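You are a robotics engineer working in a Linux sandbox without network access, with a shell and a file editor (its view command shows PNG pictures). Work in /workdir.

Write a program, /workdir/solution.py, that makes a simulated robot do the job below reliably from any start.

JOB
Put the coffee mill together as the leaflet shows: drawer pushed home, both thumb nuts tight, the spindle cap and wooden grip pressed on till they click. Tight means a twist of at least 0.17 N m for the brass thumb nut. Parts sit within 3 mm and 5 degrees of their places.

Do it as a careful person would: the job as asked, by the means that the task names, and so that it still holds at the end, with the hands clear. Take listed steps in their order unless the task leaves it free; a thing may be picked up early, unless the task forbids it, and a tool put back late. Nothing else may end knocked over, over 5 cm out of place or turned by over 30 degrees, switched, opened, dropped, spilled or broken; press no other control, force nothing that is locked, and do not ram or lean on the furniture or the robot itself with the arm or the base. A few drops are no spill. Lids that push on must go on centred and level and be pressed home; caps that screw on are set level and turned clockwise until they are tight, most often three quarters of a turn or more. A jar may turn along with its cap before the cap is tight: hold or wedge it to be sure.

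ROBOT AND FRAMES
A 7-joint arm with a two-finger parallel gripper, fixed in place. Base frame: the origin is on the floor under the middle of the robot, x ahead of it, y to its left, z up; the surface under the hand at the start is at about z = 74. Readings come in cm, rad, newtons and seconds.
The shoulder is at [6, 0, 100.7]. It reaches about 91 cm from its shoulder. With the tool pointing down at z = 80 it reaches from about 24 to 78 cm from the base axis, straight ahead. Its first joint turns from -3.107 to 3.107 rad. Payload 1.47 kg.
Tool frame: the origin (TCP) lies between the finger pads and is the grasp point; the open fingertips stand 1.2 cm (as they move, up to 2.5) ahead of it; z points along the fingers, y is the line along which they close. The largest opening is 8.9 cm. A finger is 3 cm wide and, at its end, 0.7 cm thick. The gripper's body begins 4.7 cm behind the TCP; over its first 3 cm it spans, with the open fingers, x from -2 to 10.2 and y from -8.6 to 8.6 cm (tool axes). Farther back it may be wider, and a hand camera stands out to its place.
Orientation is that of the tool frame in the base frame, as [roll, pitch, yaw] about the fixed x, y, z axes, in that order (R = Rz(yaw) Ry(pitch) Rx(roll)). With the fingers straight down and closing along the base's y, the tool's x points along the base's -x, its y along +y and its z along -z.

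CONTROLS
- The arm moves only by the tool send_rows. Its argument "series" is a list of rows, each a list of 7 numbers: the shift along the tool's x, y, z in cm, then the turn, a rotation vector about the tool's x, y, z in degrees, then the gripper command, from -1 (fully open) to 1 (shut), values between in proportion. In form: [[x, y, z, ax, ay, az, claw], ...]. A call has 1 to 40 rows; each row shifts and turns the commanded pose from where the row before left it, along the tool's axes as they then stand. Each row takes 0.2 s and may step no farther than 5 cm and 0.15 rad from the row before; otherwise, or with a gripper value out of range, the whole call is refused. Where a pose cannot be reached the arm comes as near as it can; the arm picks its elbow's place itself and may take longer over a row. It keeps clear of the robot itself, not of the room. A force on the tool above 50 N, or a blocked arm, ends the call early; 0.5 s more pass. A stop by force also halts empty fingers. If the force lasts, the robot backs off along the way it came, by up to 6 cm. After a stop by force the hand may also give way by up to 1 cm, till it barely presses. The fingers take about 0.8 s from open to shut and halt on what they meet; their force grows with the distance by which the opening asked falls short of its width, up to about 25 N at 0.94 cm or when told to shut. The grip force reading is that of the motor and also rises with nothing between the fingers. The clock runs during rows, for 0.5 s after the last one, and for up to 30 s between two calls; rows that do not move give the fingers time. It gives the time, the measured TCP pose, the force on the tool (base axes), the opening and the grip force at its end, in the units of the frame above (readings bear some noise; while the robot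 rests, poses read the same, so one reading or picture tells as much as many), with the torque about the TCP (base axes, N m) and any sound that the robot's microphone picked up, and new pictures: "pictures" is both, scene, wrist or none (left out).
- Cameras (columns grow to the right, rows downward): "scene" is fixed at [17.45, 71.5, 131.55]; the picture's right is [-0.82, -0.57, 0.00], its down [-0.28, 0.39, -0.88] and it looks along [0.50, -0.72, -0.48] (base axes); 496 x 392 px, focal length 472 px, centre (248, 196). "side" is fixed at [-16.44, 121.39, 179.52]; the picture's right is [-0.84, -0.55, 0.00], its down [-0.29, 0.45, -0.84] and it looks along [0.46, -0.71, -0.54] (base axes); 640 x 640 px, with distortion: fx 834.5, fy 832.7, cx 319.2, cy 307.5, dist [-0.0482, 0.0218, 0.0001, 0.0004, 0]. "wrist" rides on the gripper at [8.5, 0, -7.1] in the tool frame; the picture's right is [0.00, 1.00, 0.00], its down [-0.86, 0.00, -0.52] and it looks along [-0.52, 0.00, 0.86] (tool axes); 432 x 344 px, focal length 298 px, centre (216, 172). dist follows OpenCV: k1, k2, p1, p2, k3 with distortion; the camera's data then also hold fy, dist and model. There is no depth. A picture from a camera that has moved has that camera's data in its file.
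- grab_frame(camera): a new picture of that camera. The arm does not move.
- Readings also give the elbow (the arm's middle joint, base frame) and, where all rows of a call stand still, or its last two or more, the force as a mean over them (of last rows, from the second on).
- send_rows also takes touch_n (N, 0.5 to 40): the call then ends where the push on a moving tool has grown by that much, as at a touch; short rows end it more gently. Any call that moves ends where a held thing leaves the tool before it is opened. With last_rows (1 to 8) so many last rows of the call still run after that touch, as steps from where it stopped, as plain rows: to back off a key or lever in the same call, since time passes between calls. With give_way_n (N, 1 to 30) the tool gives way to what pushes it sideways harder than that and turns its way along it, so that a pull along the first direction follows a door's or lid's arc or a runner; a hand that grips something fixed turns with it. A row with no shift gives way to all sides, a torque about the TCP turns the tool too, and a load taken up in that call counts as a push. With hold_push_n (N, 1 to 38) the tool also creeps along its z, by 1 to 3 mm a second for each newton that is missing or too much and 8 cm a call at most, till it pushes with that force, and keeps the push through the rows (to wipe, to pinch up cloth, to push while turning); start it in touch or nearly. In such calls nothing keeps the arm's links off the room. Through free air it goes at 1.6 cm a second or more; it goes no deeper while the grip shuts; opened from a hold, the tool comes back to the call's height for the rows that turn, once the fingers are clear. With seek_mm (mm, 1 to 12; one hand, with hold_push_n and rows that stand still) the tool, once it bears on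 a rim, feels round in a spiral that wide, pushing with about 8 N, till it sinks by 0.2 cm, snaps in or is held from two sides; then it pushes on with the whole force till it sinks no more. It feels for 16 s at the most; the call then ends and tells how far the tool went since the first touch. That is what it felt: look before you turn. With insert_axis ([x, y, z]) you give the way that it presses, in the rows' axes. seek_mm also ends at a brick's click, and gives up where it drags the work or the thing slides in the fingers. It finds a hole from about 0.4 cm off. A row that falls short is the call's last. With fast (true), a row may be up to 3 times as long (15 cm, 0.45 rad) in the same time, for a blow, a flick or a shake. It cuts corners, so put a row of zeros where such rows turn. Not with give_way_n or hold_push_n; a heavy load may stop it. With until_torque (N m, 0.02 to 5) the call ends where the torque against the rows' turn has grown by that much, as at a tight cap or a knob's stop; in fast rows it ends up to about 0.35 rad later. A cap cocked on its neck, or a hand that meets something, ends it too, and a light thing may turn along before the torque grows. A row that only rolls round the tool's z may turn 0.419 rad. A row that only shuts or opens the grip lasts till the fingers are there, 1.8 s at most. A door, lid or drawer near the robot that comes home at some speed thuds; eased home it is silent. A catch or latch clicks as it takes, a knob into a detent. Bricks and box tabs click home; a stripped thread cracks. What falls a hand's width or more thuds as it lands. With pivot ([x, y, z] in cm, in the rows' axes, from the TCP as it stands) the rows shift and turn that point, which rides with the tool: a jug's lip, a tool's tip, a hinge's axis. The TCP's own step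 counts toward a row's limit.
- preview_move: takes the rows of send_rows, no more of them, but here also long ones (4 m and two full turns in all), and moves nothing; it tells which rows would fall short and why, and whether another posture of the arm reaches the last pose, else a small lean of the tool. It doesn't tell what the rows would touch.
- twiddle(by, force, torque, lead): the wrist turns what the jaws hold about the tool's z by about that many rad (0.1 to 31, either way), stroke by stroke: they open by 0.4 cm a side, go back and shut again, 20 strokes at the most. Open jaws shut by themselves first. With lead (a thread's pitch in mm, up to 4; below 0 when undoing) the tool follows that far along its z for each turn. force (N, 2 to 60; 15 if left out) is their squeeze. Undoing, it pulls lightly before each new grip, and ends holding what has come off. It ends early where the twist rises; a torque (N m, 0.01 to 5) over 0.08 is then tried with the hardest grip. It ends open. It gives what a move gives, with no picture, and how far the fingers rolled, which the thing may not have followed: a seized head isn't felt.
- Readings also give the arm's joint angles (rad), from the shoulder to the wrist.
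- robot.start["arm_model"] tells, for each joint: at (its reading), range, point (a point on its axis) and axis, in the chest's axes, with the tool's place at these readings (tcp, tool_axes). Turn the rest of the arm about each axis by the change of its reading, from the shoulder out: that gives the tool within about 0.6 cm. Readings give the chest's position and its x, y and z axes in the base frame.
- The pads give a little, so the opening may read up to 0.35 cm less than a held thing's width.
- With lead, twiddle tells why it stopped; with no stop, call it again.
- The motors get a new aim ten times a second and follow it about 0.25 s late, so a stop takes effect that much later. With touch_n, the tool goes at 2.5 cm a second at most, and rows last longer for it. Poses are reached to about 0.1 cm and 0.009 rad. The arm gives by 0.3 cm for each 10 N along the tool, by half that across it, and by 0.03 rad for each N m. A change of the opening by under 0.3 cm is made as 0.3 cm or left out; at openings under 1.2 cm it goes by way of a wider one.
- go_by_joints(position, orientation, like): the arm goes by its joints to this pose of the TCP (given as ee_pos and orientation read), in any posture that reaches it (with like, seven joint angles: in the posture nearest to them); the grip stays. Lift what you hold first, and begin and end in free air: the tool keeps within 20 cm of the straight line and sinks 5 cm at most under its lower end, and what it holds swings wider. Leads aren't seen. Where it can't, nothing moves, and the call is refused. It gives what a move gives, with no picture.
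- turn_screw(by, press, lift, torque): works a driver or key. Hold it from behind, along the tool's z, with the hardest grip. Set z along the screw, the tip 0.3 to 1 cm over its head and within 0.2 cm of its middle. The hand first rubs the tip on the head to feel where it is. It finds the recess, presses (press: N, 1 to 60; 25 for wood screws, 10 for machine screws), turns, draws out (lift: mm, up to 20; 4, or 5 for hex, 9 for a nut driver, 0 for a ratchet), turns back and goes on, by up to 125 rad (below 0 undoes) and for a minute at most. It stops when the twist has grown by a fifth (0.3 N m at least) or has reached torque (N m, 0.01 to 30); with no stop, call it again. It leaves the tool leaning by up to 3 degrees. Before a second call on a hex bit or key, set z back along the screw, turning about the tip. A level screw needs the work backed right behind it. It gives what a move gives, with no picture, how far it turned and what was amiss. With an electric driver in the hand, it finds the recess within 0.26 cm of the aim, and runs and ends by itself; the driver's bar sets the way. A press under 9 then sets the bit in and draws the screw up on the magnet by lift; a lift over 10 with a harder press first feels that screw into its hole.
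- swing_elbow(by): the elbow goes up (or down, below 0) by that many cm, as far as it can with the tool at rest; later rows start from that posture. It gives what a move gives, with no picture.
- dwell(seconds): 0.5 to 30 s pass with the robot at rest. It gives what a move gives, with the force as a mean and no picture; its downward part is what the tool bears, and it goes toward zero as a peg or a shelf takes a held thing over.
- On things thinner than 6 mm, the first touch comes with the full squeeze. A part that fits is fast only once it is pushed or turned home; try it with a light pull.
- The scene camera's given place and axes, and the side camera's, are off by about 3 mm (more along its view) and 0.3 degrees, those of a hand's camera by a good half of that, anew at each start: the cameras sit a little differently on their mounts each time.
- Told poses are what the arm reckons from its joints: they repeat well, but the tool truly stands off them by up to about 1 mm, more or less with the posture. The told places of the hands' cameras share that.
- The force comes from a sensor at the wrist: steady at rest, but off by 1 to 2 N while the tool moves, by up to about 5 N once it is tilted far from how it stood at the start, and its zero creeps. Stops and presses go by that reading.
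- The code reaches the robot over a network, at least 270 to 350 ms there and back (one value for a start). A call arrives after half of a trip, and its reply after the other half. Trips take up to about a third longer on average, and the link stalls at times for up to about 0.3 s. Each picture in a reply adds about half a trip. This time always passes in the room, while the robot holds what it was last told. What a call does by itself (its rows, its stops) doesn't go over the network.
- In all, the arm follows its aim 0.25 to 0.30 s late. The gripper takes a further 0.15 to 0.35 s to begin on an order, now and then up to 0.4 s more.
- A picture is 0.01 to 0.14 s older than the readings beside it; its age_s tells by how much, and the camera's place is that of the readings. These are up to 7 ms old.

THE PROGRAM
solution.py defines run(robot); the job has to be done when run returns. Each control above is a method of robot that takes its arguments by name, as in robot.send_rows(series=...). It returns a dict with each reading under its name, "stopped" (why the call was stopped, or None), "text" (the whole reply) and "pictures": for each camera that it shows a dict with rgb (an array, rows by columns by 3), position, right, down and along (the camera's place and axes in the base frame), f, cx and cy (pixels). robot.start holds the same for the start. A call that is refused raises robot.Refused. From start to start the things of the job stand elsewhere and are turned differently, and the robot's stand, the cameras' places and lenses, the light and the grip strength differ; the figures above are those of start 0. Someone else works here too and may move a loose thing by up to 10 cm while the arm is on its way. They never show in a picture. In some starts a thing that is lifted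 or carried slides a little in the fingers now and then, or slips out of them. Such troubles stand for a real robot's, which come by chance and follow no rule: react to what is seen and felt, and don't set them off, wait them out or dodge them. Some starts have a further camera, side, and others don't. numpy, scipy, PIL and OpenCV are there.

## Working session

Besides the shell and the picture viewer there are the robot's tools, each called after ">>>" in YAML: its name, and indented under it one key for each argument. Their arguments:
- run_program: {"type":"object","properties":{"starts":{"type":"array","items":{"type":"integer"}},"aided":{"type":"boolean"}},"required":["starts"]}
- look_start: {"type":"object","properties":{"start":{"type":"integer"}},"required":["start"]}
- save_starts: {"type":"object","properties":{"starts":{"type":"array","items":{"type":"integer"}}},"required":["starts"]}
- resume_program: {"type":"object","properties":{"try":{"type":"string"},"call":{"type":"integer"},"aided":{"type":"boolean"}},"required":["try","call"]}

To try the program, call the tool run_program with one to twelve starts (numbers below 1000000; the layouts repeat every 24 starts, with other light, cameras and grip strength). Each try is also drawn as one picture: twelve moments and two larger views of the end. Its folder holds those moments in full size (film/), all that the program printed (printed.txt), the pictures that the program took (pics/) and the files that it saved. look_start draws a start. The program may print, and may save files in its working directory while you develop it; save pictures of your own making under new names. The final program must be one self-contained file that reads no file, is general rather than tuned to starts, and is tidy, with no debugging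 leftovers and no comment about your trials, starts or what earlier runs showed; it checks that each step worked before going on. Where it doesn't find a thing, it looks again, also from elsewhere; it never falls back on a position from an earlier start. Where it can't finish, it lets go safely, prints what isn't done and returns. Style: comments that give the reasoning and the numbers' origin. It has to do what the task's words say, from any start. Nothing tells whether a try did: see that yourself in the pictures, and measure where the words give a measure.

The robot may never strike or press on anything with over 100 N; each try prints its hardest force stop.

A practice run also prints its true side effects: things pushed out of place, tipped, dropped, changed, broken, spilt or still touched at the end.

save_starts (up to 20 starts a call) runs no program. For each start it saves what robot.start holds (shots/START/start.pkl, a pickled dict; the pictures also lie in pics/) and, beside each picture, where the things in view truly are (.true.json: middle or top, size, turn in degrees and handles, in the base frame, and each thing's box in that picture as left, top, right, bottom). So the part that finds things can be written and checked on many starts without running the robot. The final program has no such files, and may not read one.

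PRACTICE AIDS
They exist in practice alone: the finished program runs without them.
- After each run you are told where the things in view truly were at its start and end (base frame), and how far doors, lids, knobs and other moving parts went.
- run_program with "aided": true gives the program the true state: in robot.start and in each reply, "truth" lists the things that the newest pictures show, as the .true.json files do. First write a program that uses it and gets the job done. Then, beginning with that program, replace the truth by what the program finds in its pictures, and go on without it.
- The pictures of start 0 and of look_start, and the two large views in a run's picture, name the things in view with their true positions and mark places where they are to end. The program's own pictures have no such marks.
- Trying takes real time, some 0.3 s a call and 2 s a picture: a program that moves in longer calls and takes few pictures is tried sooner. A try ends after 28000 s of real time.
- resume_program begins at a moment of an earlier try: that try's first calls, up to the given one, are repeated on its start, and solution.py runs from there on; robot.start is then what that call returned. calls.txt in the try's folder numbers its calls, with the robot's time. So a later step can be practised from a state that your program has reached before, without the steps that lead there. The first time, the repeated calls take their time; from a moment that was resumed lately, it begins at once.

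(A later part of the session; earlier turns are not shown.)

>>> run_program:
  starts: [120,121,122,124,126,139]
  aided: true

```text
start 120: the program ran to its end; ended at 1593 s after 882 calls; force stops 0; side effects: none; picture: runs/032_start120/film.png
truly, at the start (base frame, cm): coffee mill middle [70.3, -8.8, 81.9], turned -91.0 degrees; ring burr middle [75.4, 10.9, 76.1], turned 180.0 degrees; mill spindle middle [74.5, 5.5, 81.4], turned -90.0 degrees; coil spring middle [70.1, 3.9, 75.8], turned 165.0 degrees; spring collar middle [68.0, 9.5, 75.8], turned -90.0 degrees; bean hopper middle [80.6, 31.7, 76.5], turned -128.0 degrees; brass pillar middle [69.6, 33.1, 76.3], turned 31.0 degrees; hopper lid middle [80.1, -31.2, 75.9], turned -90.0 degrees; brass pillar middle [68.5, 24.8, 77.1], turned -10.0 degrees; hopper lid middle [69.4, -27.5, 75.9], turned 105.0 degrees; iron bridge middle [56.0, 16.0, 76.0], turned -90.0 degrees; bearing bush middle [58.4, 31.2, 74.7], turned 79.0 degrees; setting wheel middle [61.5, 8.0, 75.8], turned -90.0 degrees; fibre washer middle [57.0, -29.0, 75.7], turned -90.0 degrees; crank handle middle [63.5, -31.0, 76.4], turned -90.0 degrees; mill drawer middle [73.2, -55.0, 76.9], turned 104.0 degrees
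truly, at the end (base frame, cm): coffee mill middle [55.6, -11.1, 81.9], turned -92.0 degrees; ring burr middle [55.7, -11.1, 83.2], turned 132.0 degrees; mill spindle middle [54.5, -10.9, 87.2], turned -129.0 degrees; coil spring middle [54.6, -11.0, 86.0], turned -175.0 degrees; spring collar middle [54.4, -10.9, 87.5], turned -104.0 degrees; bean hopper middle [55.7, -11.1, 85.5], turned -128.0 degrees; brass pillar middle [55.6, -17.9, 85.3], turned 9.0 degrees; hopper lid middle [80.1, -31.2, 75.9], turned -90.0 degrees; brass pillar middle [56.0, -4.3, 85.3], turned -53.0 degrees; hopper lid middle [69.4, -27.5, 75.9], turned 104.0 degrees; iron bridge middle [55.9, -11.2, 88.3], turned -92.0 degrees; bearing bush middle [40.1, 35.9, 74.7], turned 59.0 degrees; setting wheel middle [61.5, 8.0, 75.8], turned -90.0 degrees; fibre washer middle [57.0, -29.0, 75.7], turned -90.0 degrees; crank handle middle [63.5, -31.0, 76.4], turned -90.0 degrees; mill drawer middle [53.4, -11.1, 77.6], turned -92.0 degrees
Trying again: the bridge does not go into its place
Trying again: the bridge has slid too far in the fingers
Stopped: the bush did not get into its place.  Not done: bush, nut, nut, lid, lid, wheel, washer, crank, cap, grip

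start 121: the program ran to its end; ended at 2693 s after 1443 calls; force stops 0; side effects: none; picture: runs/032_start121/film.png
truly, at the start (base frame, cm): coffee mill middle [67.5, -3.1, 81.9], turned 87.0 degrees; ring burr middle [71.9, 21.6, 76.1], turned 140.0 degrees; mill spindle middle [69.5, 15.5, 81.4], turned -90.0 degrees; coil spring middle [70.6, 9.8, 75.0], turned 24.0 degrees; spring collar middle [63.0, 19.5, 75.8], turned -90.0 degrees; bean hopper middle [71.5, 41.1, 76.6], turned -82.0 degrees; brass pillar middle [70.0, 28.4, 77.1], turned 61.0 degrees; hopper lid middle [75.1, -21.2, 75.9], turned -90.0 degrees; brass pillar middle [62.5, 8.8, 76.3], turned -126.0 degrees; hopper lid middle [67.3, -21.2, 75.9], turned -90.0 degrees; iron bridge middle [51.0, 26.0, 76.0], turned -90.0 degrees; bearing bush middle [59.8, 44.0, 74.7], turned 110.0 degrees; setting wheel middle [56.5, 18.0, 75.8], turned -90.0 degrees; fibre washer middle [52.0, -19.0, 75.7], turned -90.0 degrees; crank handle middle [58.5, -21.0, 76.4], turned -90.0 degrees; mill drawer middle [68.7, -42.9, 77.0], turned -2.0 degrees
truly, at the end (base frame, cm): coffee mill middle [55.9, -1.3, 81.9], turned -85.0 degrees; ring burr middle [56.0, -1.3, 83.1], turned 120.0 degrees; mill spindle middle [55.9, -1.3, 86.7], turned -89.0 degrees; coil spring middle [56.0, -1.2, 85.4], turned 28.0 degrees; spring collar middle [55.9, -1.4, 86.8], turned -67.0 degrees; bean hopper middle [55.9, -1.3, 85.5], turned -82.0 degrees; brass pillar middle [56.7, -8.2, 85.3], turned 26.0 degrees; hopper lid middle [52.6, -1.6, 88.4], turned 95.0 degrees; brass pillar middle [55.5, 5.4, 85.3], turned 158.0 degrees; hopper lid middle [59.2, -0.9, 88.4], turned -85.0 degrees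; iron bridge middle [56.0, -1.4, 88.1], turned 95.0 degrees; bearing bush middle [55.9, -1.3, 88.5], turned 84.0 degrees; setting wheel middle [55.8, -1.3, 89.7], turned -107.0 degrees; fibre washer middle [55.8, -1.3, 90.3], turned -62.0 degrees; crank handle middle [70.0, -14.7, 75.4], turned 132.0 degrees; mill drawer middle [53.7, -1.5, 77.6], turned -85.0 degrees
Trying again: the drawer is no longer where it was seen
Trying again: there is no clear way for the hand
Trying again: the bridge does not go into its place
Trying again: the bridge has slid too far in the fingers
Trying again: the crank is not in line with its place
Trying again: the crank is 0.2 cm short of its seat
Trying again: the crank is not in line with its place
Trying again: the crank is not in line with its place
Trying again: the fingers can't get at the crank
Trying again: the fingers can't get at the crank
Trying again: the fingers can't get at the crank
Trying again: the fingers can't get at the crank
Trying again: the fingers can't get at the crank
Trying again: the fingers can't get at the crank
Stopped: the crank did not get into its place.  Not done: crank, cap, grip

start 122: the program ran to its end; ended at 1359 s after 787 calls; force stops 0; side effects: none; picture: runs/032_start122/film.png
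truly, at the start (base frame, cm): coffee mill middle [70.5, -8.4, 81.9], turned -90.0 degrees; ring burr middle [77.0, 19.3, 76.1], turned -95.0 degrees; mill spindle middle [74.5, 10.5, 81.4], turned -90.0 degrees; coil spring middle [67.7, 23.1, 75.8], turned 31.0 degrees; spring collar middle [68.0, 14.5, 75.8], turned -90.0 degrees; bean hopper middle [82.0, 31.4, 76.9], turned -6.0 degrees; brass pillar middle [69.9, 41.5, 76.3], turned -94.0 degrees; hopper lid middle [80.1, -26.2, 75.9], turned -90.0 degrees; brass pillar middle [66.9, 8.9, 77.1], turned 108.0 degrees; hopper lid middle [72.3, -26.2, 75.9], turned -90.0 degrees; iron bridge middle [56.0, 21.0, 76.0], turned -90.0 degrees; bearing bush middle [59.8, 32.2, 75.5], turned 39.0 degrees; setting wheel middle [61.5, 13.0, 75.8], turned -90.0 degrees; fibre washer middle [57.0, -24.0, 75.7], turned -90.0 degrees; crank handle middle [63.5, -26.0, 76.4], turned -90.0 degrees; mill drawer middle [69.8, -43.3, 77.2], turned 98.0 degrees
truly, at the end (base frame, cm): coffee mill middle [55.8, -6.1, 81.9], turned -89.0 degrees; ring burr middle [56.1, -6.2, 83.1], turned -123.0 degrees; mill spindle middle [56.5, -6.3, 86.6], turned -97.0 degrees; coil spring middle [56.5, -6.2, 85.4], turned 20.0 degrees; spring collar middle [56.6, -6.4, 86.8], turned -117.0 degrees; bean hopper middle [56.1, -6.2, 85.5], turned -5.0 degrees; brass pillar middle [56.0, -12.9, 85.3], turned -127.0 degrees; hopper lid middle [80.1, -26.2, 75.9], turned -90.0 degrees; brass pillar middle [56.0, 0.7, 85.3], turned 103.0 degrees; hopper lid middle [72.3, -26.2, 75.9], turned -90.0 degrees; iron bridge middle [54.6, -6.6, 88.0], turned 61.0 degrees; bearing bush middle [59.8, 32.2, 75.5], turned 39.0 degrees; setting wheel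 middle [61.5, 13.0, 75.8], turned -90.0 degrees; fibre washer middle [57.0, -24.0, 75.7], turned -90.0 degrees; crank handle middle [63.5, -26.0, 76.4], turned -90.0 degrees; mill drawer middle [53.7, -6.2, 77.6], turned -89.0 degrees
Trying again: the bridge has slid too far in the fingers
Trying again: the bridge has slid too far in the fingers
Trying again: the bridge does not go into its place
Trying again: the bridge has slid too far in the fingers
Trying again: there is no place to put the bridge down
Trying again: the fingers met something on their way to the bridge
Trying again: the fingers met something on their way to the bridge
Trying again: the fingers met something on their way to the bridge
Trying again: the fingers met something on their way to the bridge
Trying again: the fingers met something on their way to the bridge
Trying again: the fingers met something on their way to the bridge
Stopped: the bridge did not get into its place.  Not done: bridge, bush, nut, nut, lid, lid, wheel, washer, crank, cap, grip

start 124: the program ran to its end; ended at 1178 s after 782 calls; force stops 0; side effects: none; picture: runs/032_start124/film.png
truly, at the start (base frame, cm): coffee mill middle [59.0, -15.0, 81.9], turned 173.0 degrees; ring burr middle [81.5, 22.2, 75.3], turned 179.0 degrees; mill spindle middle [69.5, 0.5, 81.4], turned -90.0 degrees; coil spring middle [74.6, -0.6, 75.8], turned 63.0 degrees; spring collar middle [63.0, 4.5, 75.8], turned -90.0 degrees; bean hopper middle [70.8, 15.5, 76.9], turned -72.0 degrees; brass pillar middle [61.5, 1.0, 77.1], turned -67.0 degrees; hopper lid middle [75.1, -36.2, 75.9], turned -90.0 degrees; brass pillar middle [61.9, 28.1, 74.8], turned -180.0 degrees; hopper lid middle [67.3, -36.2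, 75.9], turned -90.0 degrees; iron bridge middle [51.0, 11.0, 76.0], turned -90.0 degrees; bearing bush middle [56.6, 15.4, 75.5], turned 129.0 degrees; setting wheel middle [56.5, 3.0, 75.8], turned -90.0 degrees; fibre washer middle [52.0, -34.0, 75.7], turned -90.0 degrees; crank handle middle [58.5, -36.0, 76.4], turned -90.0 degrees; mill drawer middle [64.0, -54.3, 77.2], turned 115.0 degrees
truly, at the end (base frame, cm): coffee mill middle [55.6, -16.2, 81.9], turned -93.0 degrees; ring burr middle [49.9, 36.0, 75.3], turned -166.0 degrees; mill spindle middle [69.5, 0.5, 81.4], turned -90.0 degrees; coil spring middle [74.6, -0.6, 75.8], turned 63.0 degrees; spring collar middle [63.0, 4.5, 75.8], turned -90.0 degrees; bean hopper middle [70.8, 15.5, 76.9], turned -72.0 degrees; brass pillar middle [61.5, 1.0, 77.1], turned -67.0 degrees; hopper lid middle [75.1, -36.2, 75.9], turned -90.0 degrees; brass pillar middle [61.9, 28.1, 74.8], turned -180.0 degrees; hopper lid middle [67.3, -36.2, 75.9], turned -90.0 degrees; iron bridge middle [51.0, 11.0, 76.0], turned -90.0 degrees; bearing bush middle [56.6, 15.4, 75.5], turned 129.0 degrees; setting wheel middle [56.5, 3.0, 75.8], turned -90.0 degrees; fibre washer middle [52.0, -34.0, 75.7], turned -90.0 degrees; crank handle middle [58.5, -36.0, 76.4], turned -90.0 degrees; mill drawer middle [53.5, -16.1, 77.6], turned -93.0 degrees
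Trying again: the burr is nowhere to be seen
Trying again: the burr is nowhere to be seen
Trying again: the burr is nowhere to be seen
Trying again: the burr is nowhere to be seen
Trying again: the burr is nowhere to be seen
Trying again: the burr is nowhere to be seen
Trying again: the burr is nowhere to be seen
Trying again: the burr is nowhere to be seen
Trying again: the burr is nowhere to be seen
Stopped: the burr did not get into its place.  Not done: burr, spindle, spring, collar, pillar, pillar, hopper, bridge, bush, nut, nut, lid, lid, wheel, washer, crank, cap, grip

start 126: the program ran to its end; ended at 1589 s after 1070 calls; force stops 0; side effects: none; picture: runs/032_start126/film.png
truly, at the start (base frame, cm): coffee mill middle [64.6, -16.3, 81.9], turned -31.0 degrees; ring burr middle [75.0, 6.5, 76.1], turned -90.0 degrees; mill spindle middle [69.5, 0.5, 81.4], turned -90.0 degrees; coil spring middle [68.3, 8.8, 75.8], turned 2.0 degrees; spring collar middle [63.0, 4.5, 75.8], turned -90.0 degrees; bean hopper middle [81.5, 19.1, 76.5], turned -85.0 degrees; brass pillar middle [66.6, 29.7, 76.3], turned 27.0 degrees; hopper lid middle [75.1, -36.2, 75.9], turned -90.0 degrees; brass pillar middle [62.9, 30.8, 76.3], turned -173.0 degrees; hopper lid middle [67.3, -36.2, 75.9], turned -90.0 degrees; iron bridge middle [51.0, 11.0, 76.0], turned -90.0 degrees; bearing bush middle [57.6, 8.0, 75.5], turned -104.0 degrees; setting wheel middle [56.5, 3.0, 75.8], turned -90.0 degrees; fibre washer middle [52.0, -34.0, 75.7], turned -90.0 degrees; crank handle middle [58.5, -36.0, 76.4], turned -90.0 degrees; mill drawer middle [68.2, -59.9, 77.0], turned 130.0 degrees
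truly, at the end (base frame, cm): coffee mill middle [55.7, -16.4, 81.9], turned -89.0 degrees; ring burr middle [55.8, -16.4, 83.1], turned -89.0 degrees; mill spindle middle [55.9, -16.4, 86.6], turned -93.0 degrees; coil spring middle [55.9, -16.5, 85.4], turned -18.0 degrees; spring collar middle [55.9, -16.4, 86.8], turned -118.0 degrees; bean hopper middle [81.5, 19.1, 76.5], turned -85.0 degrees; brass pillar middle [55.8, -9.7, 85.3], turned 5.0 degrees; hopper lid middle [75.1, -36.2, 75.9], turned -90.0 degrees; brass pillar middle [62.9, 30.8, 76.3], turned -173.0 degrees; hopper lid middle [67.3, -36.2, 75.9], turned -90.0 degrees; iron bridge middle [51.0, 11.0, 76.0], turned -90.0 degrees; bearing bush middle [57.6, 8.0, 75.5], turned -104.0 degrees; setting wheel middle [56.5, 3.0, 75.8], turned -90.0 degrees; fibre washer middle [52.0, -34.0, 75.7], turned -90.0 degrees; crank handle middle [58.5, -36.0, 76.4], turned -90.0 degrees; mill drawer middle [53.6, -16.4, 77.6], turned -89.0 degrees
Trying again: the pillar is nowhere to be seen
Trying again: the pillar is nowhere to be seen
Trying again: the pillar is nowhere to be seen
Trying again: the pillar is nowhere to be seen
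Trying again: the pillar is nowhere to be seen
Trying again: the pillar is nowhere to be seen
Trying again: the pillar is nowhere to be seen
Trying again: the pillar is nowhere to be seen
Trying again: the pillar is nowhere to be seen
Trying again: the pillar is nowhere to be seen
Stopped: the pillar did not get into its place.  Not done: pillar, hopper, bridge, bush, nut, nut, lid, lid, wheel, washer, crank, cap, grip

start 139: the program ran to its end; ended at 2864 s after 1497 calls; force stops 0; side effects: none; picture: runs/032_start139/film.png
truly, at the start (base frame, cm): coffee mill middle [59.6, 4.1, 81.9], turned -93.0 degrees; ring burr middle [75.9, 14.1, 75.3], turned 127.0 degrees; mill spindle middle [69.5, 20.5, 81.4], turned -90.0 degrees; coil spring middle [62.3, 43.0, 75.8], turned 91.0 degrees; spring collar middle [63.0, 24.5, 75.8], turned -90.0 degrees; bean hopper middle [72.9, 42.4, 76.9], turned -80.0 degrees; brass pillar middle [66.6, 16.3, 76.3], turned 89.0 degrees; hopper lid middle [75.1, -16.2, 75.9], turned -90.0 degrees; brass pillar middle [62.3, 50.8, 76.3], turned 74.0 degrees; hopper lid middle [64.4, -13.2, 75.9], turned -82.0 degrees; iron bridge middle [51.0, 31.0, 76.0], turned -90.0 degrees; bearing bush middle [49.2, 42.6, 75.5], turned -78.0 degrees; setting wheel middle [56.5, 23.0, 75.8], turned -90.0 degrees; fibre washer middle [52.0, -14.0, 75.7], turned -90.0 degrees; crank handle middle [58.5, -16.0, 76.4], turned -90.0 degrees; mill drawer middle [69.8, -31.9, 77.2], turned -81.0 degrees
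truly, at the end (base frame, cm): coffee mill middle [55.6, 4.1, 81.9], turned -91.0 degrees; ring burr middle [55.8, 4.1, 83.1], turned 124.0 degrees; mill spindle middle [55.7, 4.1, 86.7], turned -134.0 degrees; coil spring middle [55.7, 4.1, 85.4], turned -27.0 degrees; spring collar middle [55.7, 4.1, 86.8], turned -141.0 degrees; bean hopper middle [55.9, 4.1, 85.5], turned -122.0 degrees; brass pillar middle [55.9, 10.9, 85.3], turned 79.0 degrees; hopper lid middle [52.4, 4.2, 88.4], turned 89.0 degrees; brass pillar middle [55.8, -2.7, 85.3], turned 28.0 degrees; hopper lid middle [59.4, 4.0, 88.4], turned -91.0 degrees; iron bridge middle [55.7, 4.1, 88.1], turned 89.0 degrees; bearing bush middle [55.7, 4.2, 88.5], turned -125.0 degrees; setting wheel middle [55.6, 4.2, 89.7], turned -119.0 degrees; fibre washer middle [55.5, 4.2, 90.3], turned -65.0 degrees; crank handle middle [64.1, -8.7, 75.4], turned 163.0 degrees; mill drawer middle [53.4, 4.1, 77.6], turned -91.0 degrees
Trying again: the bridge does not go into its place
Trying again: the bridge has slid too far in the fingers
Trying again: there is no place to put the bridge down
Trying again: the fingers closed to 2.7 cm on the bridge, not to 2.2
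Trying again: the bridge has slid too far in the fingers
Trying again: the bridge does not go into its place
Trying again: the bridge does not go into its place
Trying again: the crank is not in line with its place
Trying again: the fingers can't get at the crank
Trying again: the fingers can't get at the crank
Trying again: the fingers can't get at the crank
Trying again: the fingers can't get at the crank
Trying again: the fingers can't get at the crank
Trying again: the fingers can't get at the crank
Trying again: the fingers can't get at the crank
Trying again: the fingers can't get at the crank
Trying again: the fingers can't get at the crank
Stopped: the crank did not get into its place.  Not done: crank, cap, grip
```

```bash
cd /workdir; cat > dev/lg.sh <<'EOF'
#!/bin/bash
# lg.sh run from to : thinned log between two ===== markers
f=$(ls -d /workdir/runs/*$1 | tail -1)/log.txt
awk -v a="===== $2" -v b="===== $3" 'index($0,a){p=1} p&&index($0,b)&&!index($0,a){exit} p' $f | grep -v " route \|glide\| mill 0\.[5-9]" | cut -c1-${4:-190}
EOF
chmod +x dev/lg.sh; dev/lg.sh 032_start121 drawer bush
```

```text
 327.7 #203 ===== drawer cpu 25
 333.7 #207 confirm drawer [0.72] (array([ 68.65, -42.8 ,  76.95]), 8)
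 333.7 #207       true mill drawer [68.7, -42.9, 77.0] tilt 7 yaw -2.0 mine-true [-0.05  0.1  -0.05] tilt 7.6
 333.7 #207 plan drawer 7.3 (1.5, 31, 30)
 344.4 #210 take drawer 0.72 0.06 True [-0. -0. -0.]
 344.4 #210       true mill drawer [66.8, -48.9, 76.8] tilt 4 yaw -15.0 mine-true [1.85 6.1  0.15] tilt 7.7
 344.4 #210 TROUBLE the drawer is no longer where it was seen
 362.4 #221 confirm drawer [0.09, 0.74, 0.45] (array([ 66.7 , -48.84,  76.71]), 4)
 362.4 #221       true mill drawer [66.8, -48.9, 76.8] tilt 4 yaw -15.0 mine-true [-0.1   0.06 -0.09] tilt 3.6
 362.4 #221 plan drawer 7.2 (1.5, 30, 30)
 371.9 #224 take drawer 0.74 0.7 True [-0.03 -0.01 -0.03]
 371.9 #224       true mill drawer [66.8, -48.9, 76.8] tilt 4 yaw -15.0 mine-true [-0.12  0.06 -0.12] tilt 4.2
 379.3 #227 grip 1.0 0.99 [-0.05  0.02 -0.03]
 381.4 #229 gauge drawer 0.7 0.69 [-0.04  0.04 -0.  ] [ 0.12  0.56 -0.14] 1.0
 381.4 #229       true mill drawer [66.8, -48.8, 79.8] tilt 4 yaw -16.0 mine-true [-0.16 -0.03 -0.06] tilt 4.2
 381.4 #229 TROUBLE there is no clear way for the hand
 381.4 #229 put_down drawer [ 38.   -48.    76.38] 0 0 1.9
 388.5 #233 gauge drawer 0.67 0.67 [-0.02 -0.02 -0.1 ] [0.37 0.33 0.13] 1.0
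 388.5 #233       true mill drawer [38.2, -48.1, 80.4] tilt 0 yaw -96.0 mine-true [-0.18  0.13 -0.06] tilt 0.4
 421.5 #251 confirm drawer [0.75] (array([ 38.07, -47.99,  76.34]), 0)
 421.5 #251       true mill drawer [38.1, -48.1, 76.4] tilt 0 yaw -96.0 mine-true [-0.03  0.11 -0.06] tilt 0.3
 421.5 #251 plan drawer 1.8 (1.1, 0, 0)
 426.0 #254 take drawer 0.75 0.74 True [-0.  0.  0.]
 426.0 #254       true mill drawer [38.1, -48.1, 76.4] tilt 0 yaw -96.0 mine-true [-0.04  0.11 -0.06] tilt 0.3
 433.0 #257 grip 1.0 0.99 [-0.06  0.05 -0.02]
 435.1 #259 gauge drawer 0.71 0.71 [0.03 0.01 0.04] [ 0.01  0.9  -0.05] 1.0
 435.1 #259       true mill drawer [38.1, -48.1, 79.4] tilt 0 yaw -96.0 mine-true [-0.09  0.   -0.01] tilt 0.2
 441.7 #264 gauge drawer 0.69 0.69 [-0.01  0.   -0.03] [ 0.11 -0.16 -0.01] 1.0
 441.7 #264       true mill drawer [41.6, -2.6, 80.3] tilt 2 yaw -85.0 mine-true [-0.1   0.02  0.02] tilt 1.9
 449.5 #267 drawer -0.08 0 True [  0.04 -17.     1.37] [-0.2 -0.1 -0.4]
 454.4 #268 drawer [ -0.04 -11.05   1.27] [-0.3  0.  -1.1]
 466.4 #276 examine drawer [0.64, 0.64] short 4.54 aside 0.07 askew 0.7
 466.4 #276       true mill drawer [49.2, -1.9, 77.6] tilt 0 yaw -85.0 mine-true [-0.18  0.01 -0.03] tilt 0.7
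 484.9 #282 pushed [0.12 0.01 0.02] [-7.9 -0.4  1.9]
 494.5 #289 examine drawer [0.1, 0.68] short -0.13 aside 0.13 askew 0.4
 494.5 #289       true mill drawer [53.7, -1.5, 77.6] tilt 0 yaw -85.0 mine-true [-0.03 -0.02 -0.16] tilt 0.4
 494.5 #289 ===== burr cpu 34
 507.6 #297 confirm burr [0.82] (array([71.84, 21.64, 76.07]), 0)
 507.6 #297       true ring burr [71.9, 21.6, 76.1] tilt 0 yaw 140.0 mine-true [-0.06  0.04 -0.03] tilt 0.4
 507.6 #297 plan burr 3.6 (2.4, 0, 0)
 515.8 #302 take burr 0.82 0.8 True [-0.  0.  0.]
 515.8 #302       true ring burr [71.9, 21.6, 76.1] tilt 0 yaw 140.0 mine-true [-0.06  0.04 -0.03] tilt 179.7
 523.5 #305 grip 4.15 4.2 [-0.01 -0.16 -0.05]
 525.6 #307 gauge burr 0.85 0.85 [-0.1  -0.03 -0.03] [ 0.27 -0.41 -0.04] 4.15
 525.6 #307       true ring burr [71.8, 21.7, 79.0] tilt 0 yaw 140.0 mine-true [-0.05  0.04 -0.02] tilt 179.3
 533.1 #312 gauge burr 0.73 0.73 [-0.01 -0.01 -0.02] [0.26 0.25 0.03] 4.15
 533.1 #312       true ring burr [56.1, -1.3, 86.8] tilt 1 yaw 120.0 mine-true [-0.05  0.02  0.01] tilt 179.8
 533.1 #312       true ring burr [56.1, -1.3, 86.8] tilt 1 yaw 120.0 mine-true [-0.05  0.02  0.01] tilt 179.8
 540.2 #315 gate 9.3 0 8.67 [-2.4  1.2 -0.9] [ 0.04 -0.  ]
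 547.0 #319 stall? 7.8 7.799999999999992 [-0.7  0.  -0.1]
 547.0 #319 lowered 7.8 7.799999999999992 [-0.7  0.  -0.1]
 560.8 #328 examine burr [0.83, 0.83] short 0.02 aside 0.05 askew 0.4
 560.8 #328       true ring burr [56.1, -1.3, 83.1] tilt 0 yaw 120.0 mine-true [-0.02  0.    0.03] tilt 0.4
 560.8 #328 ===== spindle cpu 36
 569.4 #333 confirm spindle [0.77] (array([69.42, 15.53, 81.44]), 0)
 569.4 #333       true mill spindle [69.5, 15.5, 81.4] tilt 0 yaw -90.0 mine-true [-0.08  0.03  0.04] tilt 0.3
 569.4 #333 plan spindle 0.0 (0.0, 0, 0)
 573.6 #336 take spindle 0.71 0.66 True [ 0.01  0.   -0.01]
 573.6 #336       true mill spindle [69.5, 15.5, 81.4] tilt 0 yaw -90.0 mine-true [-0.07  0.03  0.03] tilt 0.1
 581.0 #339 grip 0.76 0.8 [-0.01  0.   -0.05]
 583.1 #341 gauge spindle 0.53 0.58 [0.02 0.01 0.09] [-0.06  0.66  0.01] 0.76
 583.1 #341       true mill spindle [69.5, 15.6, 84.4] tilt 0 yaw -90.0 mine-true [-0.02 -0.05  0.09] tilt 0.4
 588.4 #344 gauge spindle 0.44 0.44 [0.03 0.01 0.08] [0.07 0.22 0.02] 0.76
 588.4 #344       true mill spindle [56.1, -1.3, 93.1] tilt 1 yaw -99.0 mine-true [0.01 0.06 0.22] tilt 0.3
 588.4 #344       true mill spindle [56.1, -1.3, 93.1] tilt 1 yaw -99.0 mine-true [0.01 0.06 0.22] tilt 0.3
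 594.2 #346 gate 10.4 0 9.72 [-0.2 -0.1 -1. ] [ 0.03 -0.02]
 597.8 #348 stall? 8.23 8.2 [-0.2 -0.2 -1.2]
 597.8 #349 gauge spindle 0.51 0.43 [0.09 0.   0.09] [-0.05 -0.73  0.02] 0.76
 597.8 #349       true mill spindle [56.0, -1.4, 88.7] tilt 1 yaw -100.0 mine-true [0.12 0.07 0.29] tilt 1.0
 597.8 #349       true mill spindle [56.0, -1.4, 88.7] tilt 1 yaw -100.0 mine-true [0.12 0.07 0.29] tilt 1.0
 602.6 #351 gate 7.6 0 6.96 [ 0.3  0.  -0.9] [ 0.1  -0.02]
 612.8 #357 stall? 6.27 5.999999999999984 [ 0.4 -0.1  0.1]
 621.0 #360 stall? 6.26 5.999999999999984 [ 0.4 -0.3  0. ]
 632.9 #363 lowered 6.25 5.999999999999984 [ 0.  -0.3  0.3]
 644.2 #371 examine spindle [0.65, 0.64] short 0.19 aside 0.02 askew 0.3
 644.2 #371       true mill spindle [56.0, -1.3, 86.6] tilt 0 yaw -100.0 mine-true [ 0.01 -0.01  0.24] tilt 0.3
 644.2 #371 ===== spring cpu 37
 653.8 #378 confirm spring [0.64, 0.6, 0.66] (array([70.56,  9.81, 74.96]), 1)
 653.8 #378       true coil spring [70.6, 9.8, 75.0] tilt 0 yaw 24.0 mine-true [-0.04  0.01 -0.04] tilt 1.0
 653.8 #378 plan spring 5.6 (3.4, 14, 15)
 660.8 #381 take spring 0.66 0.59 True [-0.01 -0.   -0.01]
 660.8 #381       true coil spring [70.6, 9.8, 75.0] tilt 0 yaw 24.0 mine-true [-0.04  0.   -0.05] tilt 1.9
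 667.9 #384 grip 1.63 1.6 [-0.01  0.02  0.04]
 670.0 #386 gauge spring 0.65 0.69 [-0.03  0.02  0.03] [-1.38 -1.18 -0.32] 1.63
 670.0 #386       true coil spring [70.6, 9.8, 78.1] tilt 0 yaw 24.0 mine-true [-0.06 -0.   -0.07] tilt 3.2
 673.9 #389 gauge spring 0.72 0.72 [0.07 0.   0.14] [ 0.66 -0.62  0.2 ] 1.63
 673.9 #389       true coil spring [56.2, -1.4, 96.6] tilt 3 yaw 18.0 mine-true [-0.02  0.04  0.16] tilt 1.2
 673.9 #389 guide spindle [0.62 0.57] [0.03 0.16 0.19] [ 0.72 -0.16 -0.15]
 673.9 #389       true coil spring [56.2, -1.4, 96.6] tilt 3 yaw 18.0 mine-true [-0.02  0.04  0.16] tilt 1.2
 673.9 #389       true mill spindle [56.0, -1.3, 86.6] tilt 0 yaw -100.0 mine-true [0.01 0.01 0.24] tilt 0.7
 679.5 #391 gate 19.3 0 18.51 [-0.2 -0.2  0.3] [-0.04 -0.02]
 689.9 #394 stall? 10.45 10.400000000000006 [-0.6 -0.1  0.9]
 689.9 #394 lowered 10.45 10.400000000000006 [-0.6 -0.1  0.9]
 705.4 #405 guide spindle [0.54 0.54] [-0.07 -0.01  0.19] [-0.02  0.27 -0.16]
 705.4 #405 examine spring [0.54, 0.61] short -0.15 aside 0.17 askew 4.3
 705.4 #405       true coil spring [56.2, -1.2, 85.4] tilt 0 yaw 18.0 mine-true [-0.1   0.03  0.01] tilt 4.6
 705.4 #405 ===== collar cpu 39
 712.2 #410 confirm collar [0.82] (array([62.94, 19.52, 75.77]), 1)
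 712.2 #410       true spring collar [63.0, 19.5, 75.8] tilt 0 yaw -90.0 mine-true [-0.06  0.02 -0.03] tilt 1.0
 712.2 #410 plan collar 2.5 (0.2, 1, 0)
 716.8 #413 take collar 0.81 0.82 True [ 0.  0. -0.]
 716.8 #413       true spring collar [63.0, 19.5, 75.8] tilt 0 yaw -90.0 mine-true [-0.05  0.02 -0.03] tilt 0.4
 723.9 #416 grip 2.21 2.2 [-0.02  0.   -0.02]
 726.0 #418 gauge collar 0.73 0.73 [-0.1   0.02 -0.01] [0.05 2.55 0.05] 2.21
 726.0 #418       true spring collar [63.0, 19.5, 78.8] tilt 0 yaw -90.0 mine-true [-0.1   0.02 -0.08] tilt 2.2
 729.6 #421 gauge collar 0.7 0.71 [ 0.01 -0.    0.  ] [ 0.46  0.3  -0.03] 2.21
 729.6 #421       true spring collar [56.1, -1.3, 96.0] tilt 2 yaw -79.0 mine-true [0.   0.01 0.01] tilt 0.7
 729.6 #421 guide spindle [0.61 0.61] [-0.03 -0.07  0.19] [-0.62  0.15 -0.16]
 729.6 #421       true spring collar [56.1, -1.3, 96.0] tilt 2 yaw -79.0 mine-true [0.   0.01 0.01] tilt 0.7
 729.6 #421       true mill spindle [56.1, -1.3, 86.6] tilt 0 yaw -100.0 mine-true [-0.02  0.02  0.24] tilt 0.6
 735.4 #423 gate 19.3 0 18.59 [-0.2 -0.2 -0.3] [ 0.11 -0.11]
 742.3 #425 stall? 12.49 12.849999999797916 [-0.3  0.  -0.4]
 742.3 #425 lowered 12.49 12.849999999797916 [-0.3  0.  -0.4]
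 753.6 #433 guide spindle [0.53 0.55] [ 0.03 -0.03  0.19] [-0.18 -0.03 -0.16]
 753.6 #433 examine collar [0.79, 0.78] short -0.15 aside 0.07 askew 2.5
 753.6 #433       true spring collar [56.0, -1.3, 86.8] tilt 0 yaw -78.0 mine-true [-0.01 -0.05 -0.01] tilt 2.6
 753.6 #433 ===== pillar cpu 41
 764.0 #439 confirm pillar [0.0, 0.82, 0.29] (array([38.06, 14.01, 76.32]), 0)
 764.0 #439       true brass pillar [38.1, 14.0, 76.3] tilt 0 yaw 168.0 mine-true [-0.04  0.01  0.02] tilt 0.3
 764.0 #439 plan pillar 0.6 (0.0, 0, 0)
 768.1 #442 take pillar 0.83 0.86 True [ 0.   -0.   -0.01]
 768.1 #442       true brass pillar [38.1, 14.0, 76.3] tilt 0 yaw 168.0 mine-true [-0.04  0.01  0.01] tilt 0.1
 775.2 #445 grip 1.6 1.6 [ 0.05 -0.04  0.02]
 777.4 #447 gauge pillar 0.72 0.74 [-0.06 -0.04  0.04] [ 1.02 -0.32 -0.04] 1.6
 777.4 #447       true brass pillar [38.0, 14.0, 79.3] tilt 0 yaw 168.0 mine-true [-0.01 -0.02  0.05] tilt 1.0
 781.4 #450 gauge pillar 0.71 0.73 [-0.03 -0.01 -0.03] [-0.05  0.28 -0.03] 1.6
 781.4 #450       true brass pillar [55.5, 5.5, 94.4] tilt 1 yaw 158.0 mine-true [-0.02 -0.05  0.  ] tilt 0.3
 781.4 #450       true brass pillar [55.5, 5.5, 94.4] tilt 1 yaw 158.0 mine-true [-0.02 -0.05  0.  ] tilt 0.3
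 787.1 #452 gate 15.9 0 15.21 [-0.1  0.  -0.9] [ 0.08 -0.08]
 796.1 #455 stall? 8.98 9.000000000000002 [-0.4  0.7  0. ]
 796.1 #455 lowered 8.98 9.000000000000002 [-0.4  0.7  0. ]
 810.5 #464 examine pillar [0.77, 0.77] short 0.01 aside 0.08 askew 0.6
 810.5 #464       true brass pillar [55.5, 5.4, 85.3] tilt 0 yaw 158.0 mine-true [-0.01 -0.01  0.07] tilt 0.6
 810.5 #464 ===== pillar cpu 42
 817.6 #469 confirm pillar [0.78, 0.79, 0.79] (array([69.91, 28.4 , 77.06]), 0)
 817.6 #469       true brass pillar [70.0, 28.4, 77.1] tilt 0 yaw 61.0 mine-true [-0.09  0.   -0.04] tilt 0.1
 817.6 #469 plan pillar 0.6 (0.0, 0, 0)
 824.3 #472 take pillar 0.79 0.76 True [ 0.02  0.01 -0.01]
 824.3 #472       true brass pillar [70.0, 28.4, 77.1] tilt 0 yaw 61.0 mine-true [-0.07  0.02 -0.06] tilt 0.3
 831.8 #475 grip 1.56 1.6 [-0.04  0.02 -0.03]
 833.9 #477 gauge pillar 0.72 0.72 [-0.17 -0.09 -0.08] [ 0.7   0.98 -0.07] 1.56
 833.9 #477       true brass pillar [70.0, 28.4, 80.1] tilt 0 yaw 61.0 mine-true [-0.18 -0.06 -0.18] tilt 1.4
 838.5 #480 gauge pillar 0.69 0.71 [-0.03  0.02 -0.03] [-0.37  0.38 -0.01] 1.56
 838.5 #480       true brass pillar [56.8, -8.0, 94.6] tilt 1 yaw 26.0 mine-true [-0.2  -0.01 -0.22] tilt 0.5
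 838.5 #480       true brass pillar [56.8, -8.0, 94.6] tilt 1 yaw 26.0 mine-true [-0.2  -0.01 -0.22] tilt 0.5
 846.6 #483 gate 15.9 0 15.56 [-0.1  0.1 -0.5] [ 0.03 -0.01]
 848.5 #485 gauge pillar 0.72 0.72 [ 0.07 -0.02 -0.27] [ 0.38 -0.62 -0.03] 1.56
 848.5 #485       true brass pillar [56.9, -8.2, 94.3] tilt 2 yaw 26.0 mine-true [-0.12  0.05 -0.14] tilt 0.7
 848.5 #485       true brass pillar [56.9, -8.2, 94.3] tilt 2 yaw 26.0 mine-true [-0.12  0.05 -0.14] tilt 0.7
 853.9 #487 gate 15.9 1 15.14 [-0.2  0.3 -1.1] [ 0.02 -0.02]
 863.3 #490 stall? 8.9 9.000000000000002 [ 0.  -0.2  0. ]
 863.3 #490 lowered 8.9 9.000000000000002 [ 0.  -0.2  0. ]
 874.4 #498 examine pillar [0.82, 0.82] short -0.05 aside 0.11 askew 0.5
 874.4 #498       true brass pillar [56.7, -8.2, 85.3] tilt 0 yaw 26.0 mine-true [-0.02  0.06  0.01] tilt 0.5
 874.4 #498 ===== hopper cpu 43
 884.3 #505 confirm hopper [0.79] (array([71.38, 41.09, 76.57]), 13)
 884.3 #505       true bean hopper [71.5, 41.1, 76.6] tilt 12 yaw -82.0 mine-true [-0.12 -0.01 -0.03] tilt 12.6
 884.3 #505 plan hopper 1.5 (0.0, 9, 19)
 890.0 #508 take hopper 0.79 0.82 True [0.01 0.01 0.01]
 890.0 #508       true bean hopper [71.5, 41.1, 76.6] tilt 12 yaw -82.0 mine-true [-0.11  0.   -0.02] tilt 12.4
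 897.5 #511 grip 0.6 0.66 [-0.01  0.03  0.01]
 899.5 #513 gauge hopper 0.75 0.75 [-0.05 -0.01 -0.11] [1.76 0.34 0.02] 0.6
 899.5 #513       true bean hopper [71.4, 41.2, 79.7] tilt 11 yaw -82.0 mine-true [-0.03 -0.07 -0.05] tilt 10.9
 904.6 #517 gauge hopper 0.71 0.7 [-0.01  0.01 -0.01] [-0.01  0.04  0.08] 0.6
 904.6 #517       true bean hopper [56.1, -1.3, 97.6] tilt 0 yaw -83.0 mine-true [-0.04 -0.01  0.03] tilt 0.0
 904.6 #517       true bean hopper [56.1, -1.3, 97.6] tilt 0 yaw -83.0 mine-true [-0.04 -0.01  0.03] tilt 0.0
 910.5 #519 gate 19.3 0 18.58 [-0.2  0.3 -2. ] [-0.01 -0.06]
 918.1 #521 stall? 10.78 11.0 [-0.5  0.5 -2.5]
 918.1 #522 gauge hopper 0.72 0.72 [-0.02  0.01 -0.01] [-0.08 -0.04  0.11] 0.6
 918.1 #522       true bean hopper [56.0, -1.4, 86.9] tilt 0 yaw -83.0 mine-true [-0.09 -0.06 -0.01] tilt 0.2
 918.1 #522 guide burr [0.8] [ 0.01 -0.05  0.03] [-0.32 -0.19 -0.08]
 918.1 #522       true bean hopper [56.0, -1.4, 86.9] tilt 0 yaw -83.0 mine-true [-0.09 -0.06 -0.01] tilt 0.2
 918.1 #522       true ring burr [56.1, -1.3, 83.1] tilt 0 yaw 120.0 mine-true [-0.08 -0.    0.03] tilt 0.4
 923.0 #524 gate 10.4 0 9.41 [-0.1  0.  -2.3] [ 0.11 -0.08]
 928.6 #527 stall? 9.31 9.349999999999996 [-0.1  0.4 -0.4]
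 928.6 #527 lowered 9.31 9.349999999999996 [-0.1  0.4 -0.4]
 941.8 #536 guide burr [0.84] [ 0.04 -0.09  0.03] [-0.32 -0.19 -0.08]
 941.8 #536 examine hopper [0.81, 0.81] short 0.03 aside 0.13 askew 0.1
 941.8 #536       true bean hopper [55.9, -1.3, 85.5] tilt 0 yaw -82.0 mine-true [-0.07 -0.02  0.02] tilt 0.3
 941.8 #536 ===== bridge cpu 45
 950.0 #541 confirm bridge [0.79] (array([50.93, 26.  , 75.94]), 1)
 950.0 #541       true iron bridge [51.0, 26.0, 76.0] tilt 0 yaw -90.0 mine-true [-0.07  0.   -0.06] tilt 0.7
 950.0 #541 plan bridge 2.1 (0.2, 1, 0)
 956.2 #544 take bridge 0.8 0.85 True [ 0.04 -0.01  0.05]
 956.2 #544       true iron bridge [51.0, 26.0, 76.0] tilt 0 yaw -90.0 mine-true [-0.03 -0.   -0.01] tilt 0.5
 963.5 #547 grip 2.21 2.2 [ 0.04 -0.01  0.1 ]
 965.5 #549 gauge bridge 0.78 0.82 [-0.01 -0.08 -0.05] [ 1.17 -0.75 -0.03] 2.21
 965.5 #549       true iron bridge [51.0, 26.0, 79.0] tilt 0 yaw -90.0 mine-true [-0.05 -0.02 -0.04] tilt 0.9
 971.2 #552 gauge bridge 0.77 0.77 [ 0.   -0.01  0.03] [-0.96  0.45 -0.13] 2.21
 971.2 #552       true iron bridge [56.0, -1.4, 96.1] tilt 1 yaw 95.0 mine-true [ 0.    0.01 -0.04] tilt 1.2
 971.2 #552 guide spindle [0.   0.28] [-0.17  0.73  0.05] [7.   1.58 0.05]
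 971.2 #552       true iron bridge [56.0, -1.4, 96.1] tilt 1 yaw 95.0 mine-true [ 0.    0.01 -0.04] tilt 1.2
 971.2 #552       true mill spindle [56.0, -1.3, 86.6] tilt 0 yaw -100.0 mine-true [-0.77 -0.27  0.  ] tilt 7.2
 979.0 #555 gate 19.3 0 19.25 [-0.3 -0.2 -1.4] [-0.04  0.05]
 980.9 #557 gauge bridge 0.79 0.79 [ 0.01  0.   -0.05] [ 0.12 -0.1  -0.17] 2.21
 980.9 #557       true iron bridge [54.4, -1.9, 95.8] tilt 7 yaw 95.0 mine-true [-0.04  0.05 -0.01] tilt 7.2
 980.9 #557 guide spindle [0.   0.27] [-0.42 -0.44  0.03] [-4.13  3.91 -0.02]
 980.9 #557       true iron bridge [54.4, -1.9, 95.8] tilt 7 yaw 95.0 mine-true [-0.04  0.05 -0.01] tilt 7.2
 980.9 #557       true mill spindle [56.0, -1.3, 86.6] tilt 0 yaw -100.0 mine-true [ 0.52 -0.42  0.02] tilt 5.7
 992.0 #562 gate 19.3 1 19.24 [ 0.   0.2 -2.4] [ 0.1  -0.03]
1000.5 #567 gate 19.3 2 19.28 [-0.1 -0.1  0. ] [-0.04  0.13]
1008.7 #572 gate 19.3 3 19.24 [ 0.1 -0.2 -2.4] [-0.02 -0.13]
1015.3 #576 gate 19.3 4 19.25 [ 0.1 -0.1 -0.6] [-0.15  0.11]
1022.0 #580 gate 19.3 5 19.26 [ 0.1 -0.1 -2.4] [ 0.15 -0.17]
1028.5 #584 gate 19.3 6 19.26 [ 0.3 -0.4 -2.4] [-0.09 -0.04]
1035.2 #588 gate 19.3 7 19.25 [-0.2 -0.1 -0.7] [0.17 0.1 ]
1037.0 #590 gauge bridge 0.78 0.78 [-0.   -0.01 -0.02] [-0.3   0.26  0.16] 2.21
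1037.0 #590       true iron bridge [57.1, -2.4, 95.8] tilt 5 yaw 95.0 mine-true [0.01 0.06 0.08] tilt 5.5
1037.0 #590 guide spindle [0. 0.] [-0.42 -0.44  0.03] [-4.13  3.91 -0.02]
1037.0 #590       true iron bridge [57.1, -2.4, 95.8] tilt 5 yaw 95.0 mine-true [0.01 0.06 0.08] tilt 5.5
1037.0 #590       true mill spindle [56.0, -1.3, 86.6] tilt 0 yaw -100.0 mine-true [ 0.52 -0.35  0.02] tilt 5.7
1045.7 #594 gate 19.3 8 19.34 [-0.3  0.1 -0.1] [0.02 0.3 ]
1052.5 #598 gate 19.3 9 19.28 [ 0.1 -0.2 -2.6] [-0.08 -0.27]
1061.1 #603 gate 19.3 10 19.32 [ 0.1  0.1 -2. ] [-0.2   0.23]
1067.9 #607 gate 19.3 11 19.26 [-0.1 -0.2 -2.4] [ 0.25 -0.2 ]
1074.6 #611 gate 19.3 12 19.29 [-0.4 -0.3 -2.4] [-0.21 -0.19]
1081.4 #615 gate 19.3 13 19.32 [-0.4  0.1 -2.3] [0.23 0.21]
1090.0 #620 gate 19.3 14 19.27 [ 0.  -0.3 -0.2] [-0.33  0.01]
1091.9 #622 gauge bridge 0.78 0.78 [-0.   -0.   -0.03] [-0.84  0.01 -0.01] 2.21
1091.9 #622       true iron bridge [57.0, -1.8, 95.8] tilt 6 yaw 95.0 mine-true [ 0.05 -0.02  0.03] tilt 6.6
1091.9 #622 guide spindle [0.   0.22] [0.24 0.74 0.05] [ 7.1  -2.36  0.1 ]
1091.9 #622       true iron bridge [57.0, -1.8, 95.8] tilt 6 yaw 95.0 mine-true [ 0.05 -0.02  0.03] tilt 6.6
1091.9 #622       true mill spindle [56.0, -1.3, 86.6] tilt 0 yaw -100.0 mine-true [-0.78  0.12 -0.  ] tilt 7.5
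1099.9 #625 gate 19.3 15 19.24 [-0.1  0.1  0.1] [0.32 0.03]
1099.9 #625 TROUBLE the bridge does not go into its place
1099.9 #625 put_down bridge [ 38.  -12.   78.9] 35 0 26.2
1104.1 #628 gauge bridge 0.8 0.81 [0. 0. 0.] [ 0.32  0.06 -0.  ] 2.21
1104.1 #628       true iron bridge [38.0, -12.0, 82.8] tilt 35 yaw 159.0 mine-true [ 0.06 -0.02  0.05] tilt 35.1
1133.7 #647 confirm bridge [0.0, 0.92, 0.93] (array([ 36.99, -11.47,  74.42]), 179)
1133.7 #647       true iron bridge [37.0, -11.5, 74.4] tilt 0 yaw 159.0 mine-true [-0.01  0.03  0.02] tilt 179.5
1133.7 #647 plan bridge 5.4 (2.5, 1, 0)
1140.2 #650 take bridge 0.93 0.78 True [-0.   -0.01  0.02]
1140.2 #650       true iron bridge [37.0, -11.5, 74.4] tilt 0 yaw 159.0 mine-true [-0.01  0.01  0.04] tilt 0.4
1147.4 #653 grip 2.21 2.2 [ 0.02  0.07 -0.02]
1149.5 #655 gauge bridge 0.8 0.8 [-0.06  0.04 -0.01] [-0.3   0.12 -0.09] 2.21
1149.5 #655       true iron bridge [36.9, -11.6, 77.4] tilt 0 yaw 159.0 mine-true [ 0.03  0.04 -0.02] tilt 0.2
1154.2 #658 gauge bridge 0.8 0.8 [ 0.    0.   -0.01] [-0.21 -0.36 -0.06] 2.21
1154.2 #658       true iron bridge [54.0, -0.8, 95.7] tilt 7 yaw 95.0 mine-true [-0.01 -0.    0.07] tilt 7.0
1154.2 #658 guide spindle [0.   0.14] [-0.77 -0.42  0.06] [-3.99  7.33 -0.02]
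1154.2 #658       true iron bridge [54.0, -0.8, 95.7] tilt 7 yaw 95.0 mine-true [-0.01 -0.    0.07] tilt 7.0
1154.2 #658       true mill spindle [56.0, -1.3, 86.6] tilt 0 yaw -100.0 mine-true [ 0.54 -0.8  -0.01] tilt 8.3
1162.9 #661 gate 19.3 0 19.18 [-0.1  0.  -0.6] [-0.03 -0.  ]
1164.8 #663 gauge bridge 0.81 0.81 [-0.   -0.02 -0.09] [0.2  0.34 0.04] 2.21
1164.8 #663       true iron bridge [57.1, -3.0, 95.6] tilt 8 yaw 95.0 mine-true [0.03 0.02 0.09] tilt 8.1
1164.8 #663 guide spindle [0.   0.42] [-0.74  0.46  0.06] [4.46 7.07 0.02]
1164.8 #663       true iron bridge [57.1, -3.0, 95.6] tilt 8 yaw 95.0 mine-true [0.03 0.02 0.09] tilt 8.1
1164.8 #663       true mill spindle [56.0, -1.3, 86.6] tilt 0 yaw -100.0 mine-true [-0.42 -0.85 -0.01] tilt 8.4
1172.6 #666 gate 19.3 1 19.19 [ 0.   0.  -0.2] [0.04 0.01]
1179.5 #670 gate 19.3 2 19.19 [-0.3  0.2 -1.4] [-0.02  0.17]
1185.2 #673 gate 19.3 3 18.61 [ 0.1  0.  -2.6] [ 0.03 -0.16]
1188.9 #675 stall? 16.7 16.5 [-1.   0.3  1. ]
1195.1 #677 stall? 16.6 16.5 [-0.9 -1.4  1.4]
1195.1 #678 gauge bridge 0.75 0.75 [-0.    0.04 -0.04] [ 0.67  0.32 -0.01] 2.21
1195.1 #678       true iron bridge [55.4, -2.7, 90.8] tilt 8 yaw 95.0 mine-true [-0.06  0.02  0.06] tilt 8.6
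1195.1 #678       true iron bridge [55.4, -2.7, 90.8] tilt 8 yaw 95.0 mine-true [-0.06  0.02  0.06] tilt 8.6
1195.1 #678 TROUBLE the bridge has slid too far in the fingers
1195.1 #678 put_down bridge [ 38.   -12.    74.38] 0 0 1.9
1200.0 #681 gauge bridge 0.84 0.84 [ 0.02 -0.    0.03] [-0.54  0.85  0.01] 2.21
1200.0 #681       true iron bridge [38.1, -12.1, 78.4] tilt 1 yaw 159.0 mine-true [-0.04  0.07  0.01] tilt 0.9
1231.3 #701 confirm bridge [0.91] (array([ 38.01, -11.97,  74.4 ]), 0)
1231.3 #701       true iron bridge [38.1, -12.0, 74.4] tilt 0 yaw 159.0 mine-true [-0.09  0.03  0.  ] tilt 0.2
1231.3 #701 plan bridge 5.3 (2.5, 0, 0)
1236.8 #704 take bridge 0.91 0.87 True [0.   0.01 0.01]
1236.8 #704       true iron bridge [38.1, -12.0, 74.4] tilt 0 yaw 159.0 mine-true [-0.09  0.04  0.01] tilt 0.1
1244.1 #707 grip 2.21 2.2 [-0.01  0.02 -0.04]
1246.2 #709 gauge bridge 0.82 0.82 [-0.03  0.02  0.04] [ 0.28  0.1  -0.07] 2.21
1246.2 #709       true iron bridge [38.1, -12.0, 77.4] tilt 0 yaw 160.0 mine-true [-0.05 -0.02  0.07] tilt 0.3
1252.0 #713 gauge bridge 0.86 0.86 [-0.    0.02 -0.01] [-0.16 -0.06 -0.02] 2.21
1252.0 #713       true iron bridge [55.0, -3.4, 95.7] tilt 9 yaw 96.0 mine-true [-0.    0.02  0.03] tilt 8.5
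1252.0 #713 guide spindle [0.  0.6] [ 0.09 -0.32  0.01] [-3.74 -0.77  0.01]
1252.0 #713       true iron bridge [55.0, -3.4, 95.7] tilt 9 yaw 96.0 mine-true [-0.    0.02  0.03] tilt 8.5
1252.0 #713       true mill spindle [56.5, -1.2, 86.7] tilt 4 yaw -100.0 mine-true [-0.03 -0.01 -0.06] tilt 3.8
1258.6 #715 gate 19.3 0 18.56 [ 0.1  0.2 -2.1] [0.   0.01]
1262.4 #717 stall? 16.45 16.5 [-0.1  0.1 -2.4]
1262.4 #718 gauge bridge 0.85 0.85 [-0.    0.01 -0.02] [ 0.01 -0.06  0.  ] 2.21
1262.4 #718       true iron bridge [56.7, -1.2, 90.8] tilt 4 yaw 95.0 mine-true [-0.01  0.04  0.03] tilt 3.9
1262.4 #718       true iron bridge [56.7, -1.2, 90.8] tilt 4 yaw 95.0 mine-true [-0.01  0.04  0.03] tilt 3.9
1267.7 #720 gate 15.9 0 15.19 [ 0.   0.  -2.2] [-0.01 -0.06]
1273.7 #723 stall? 13.71 13.700000000000005 [-0.2  0.   0.1]
1273.7 #723 lowered 13.71 13.700000000000005 [-0.2  0.   0.1]
1285.0 #731 examine bridge [0.79, 0.79] short -0.04 aside 0.06 askew 1.4
1285.0 #731       true iron bridge [56.0, -1.4, 88.1] tilt 0 yaw 95.0 mine-true [ 0.    0.08 -0.03] tilt 1.4
```

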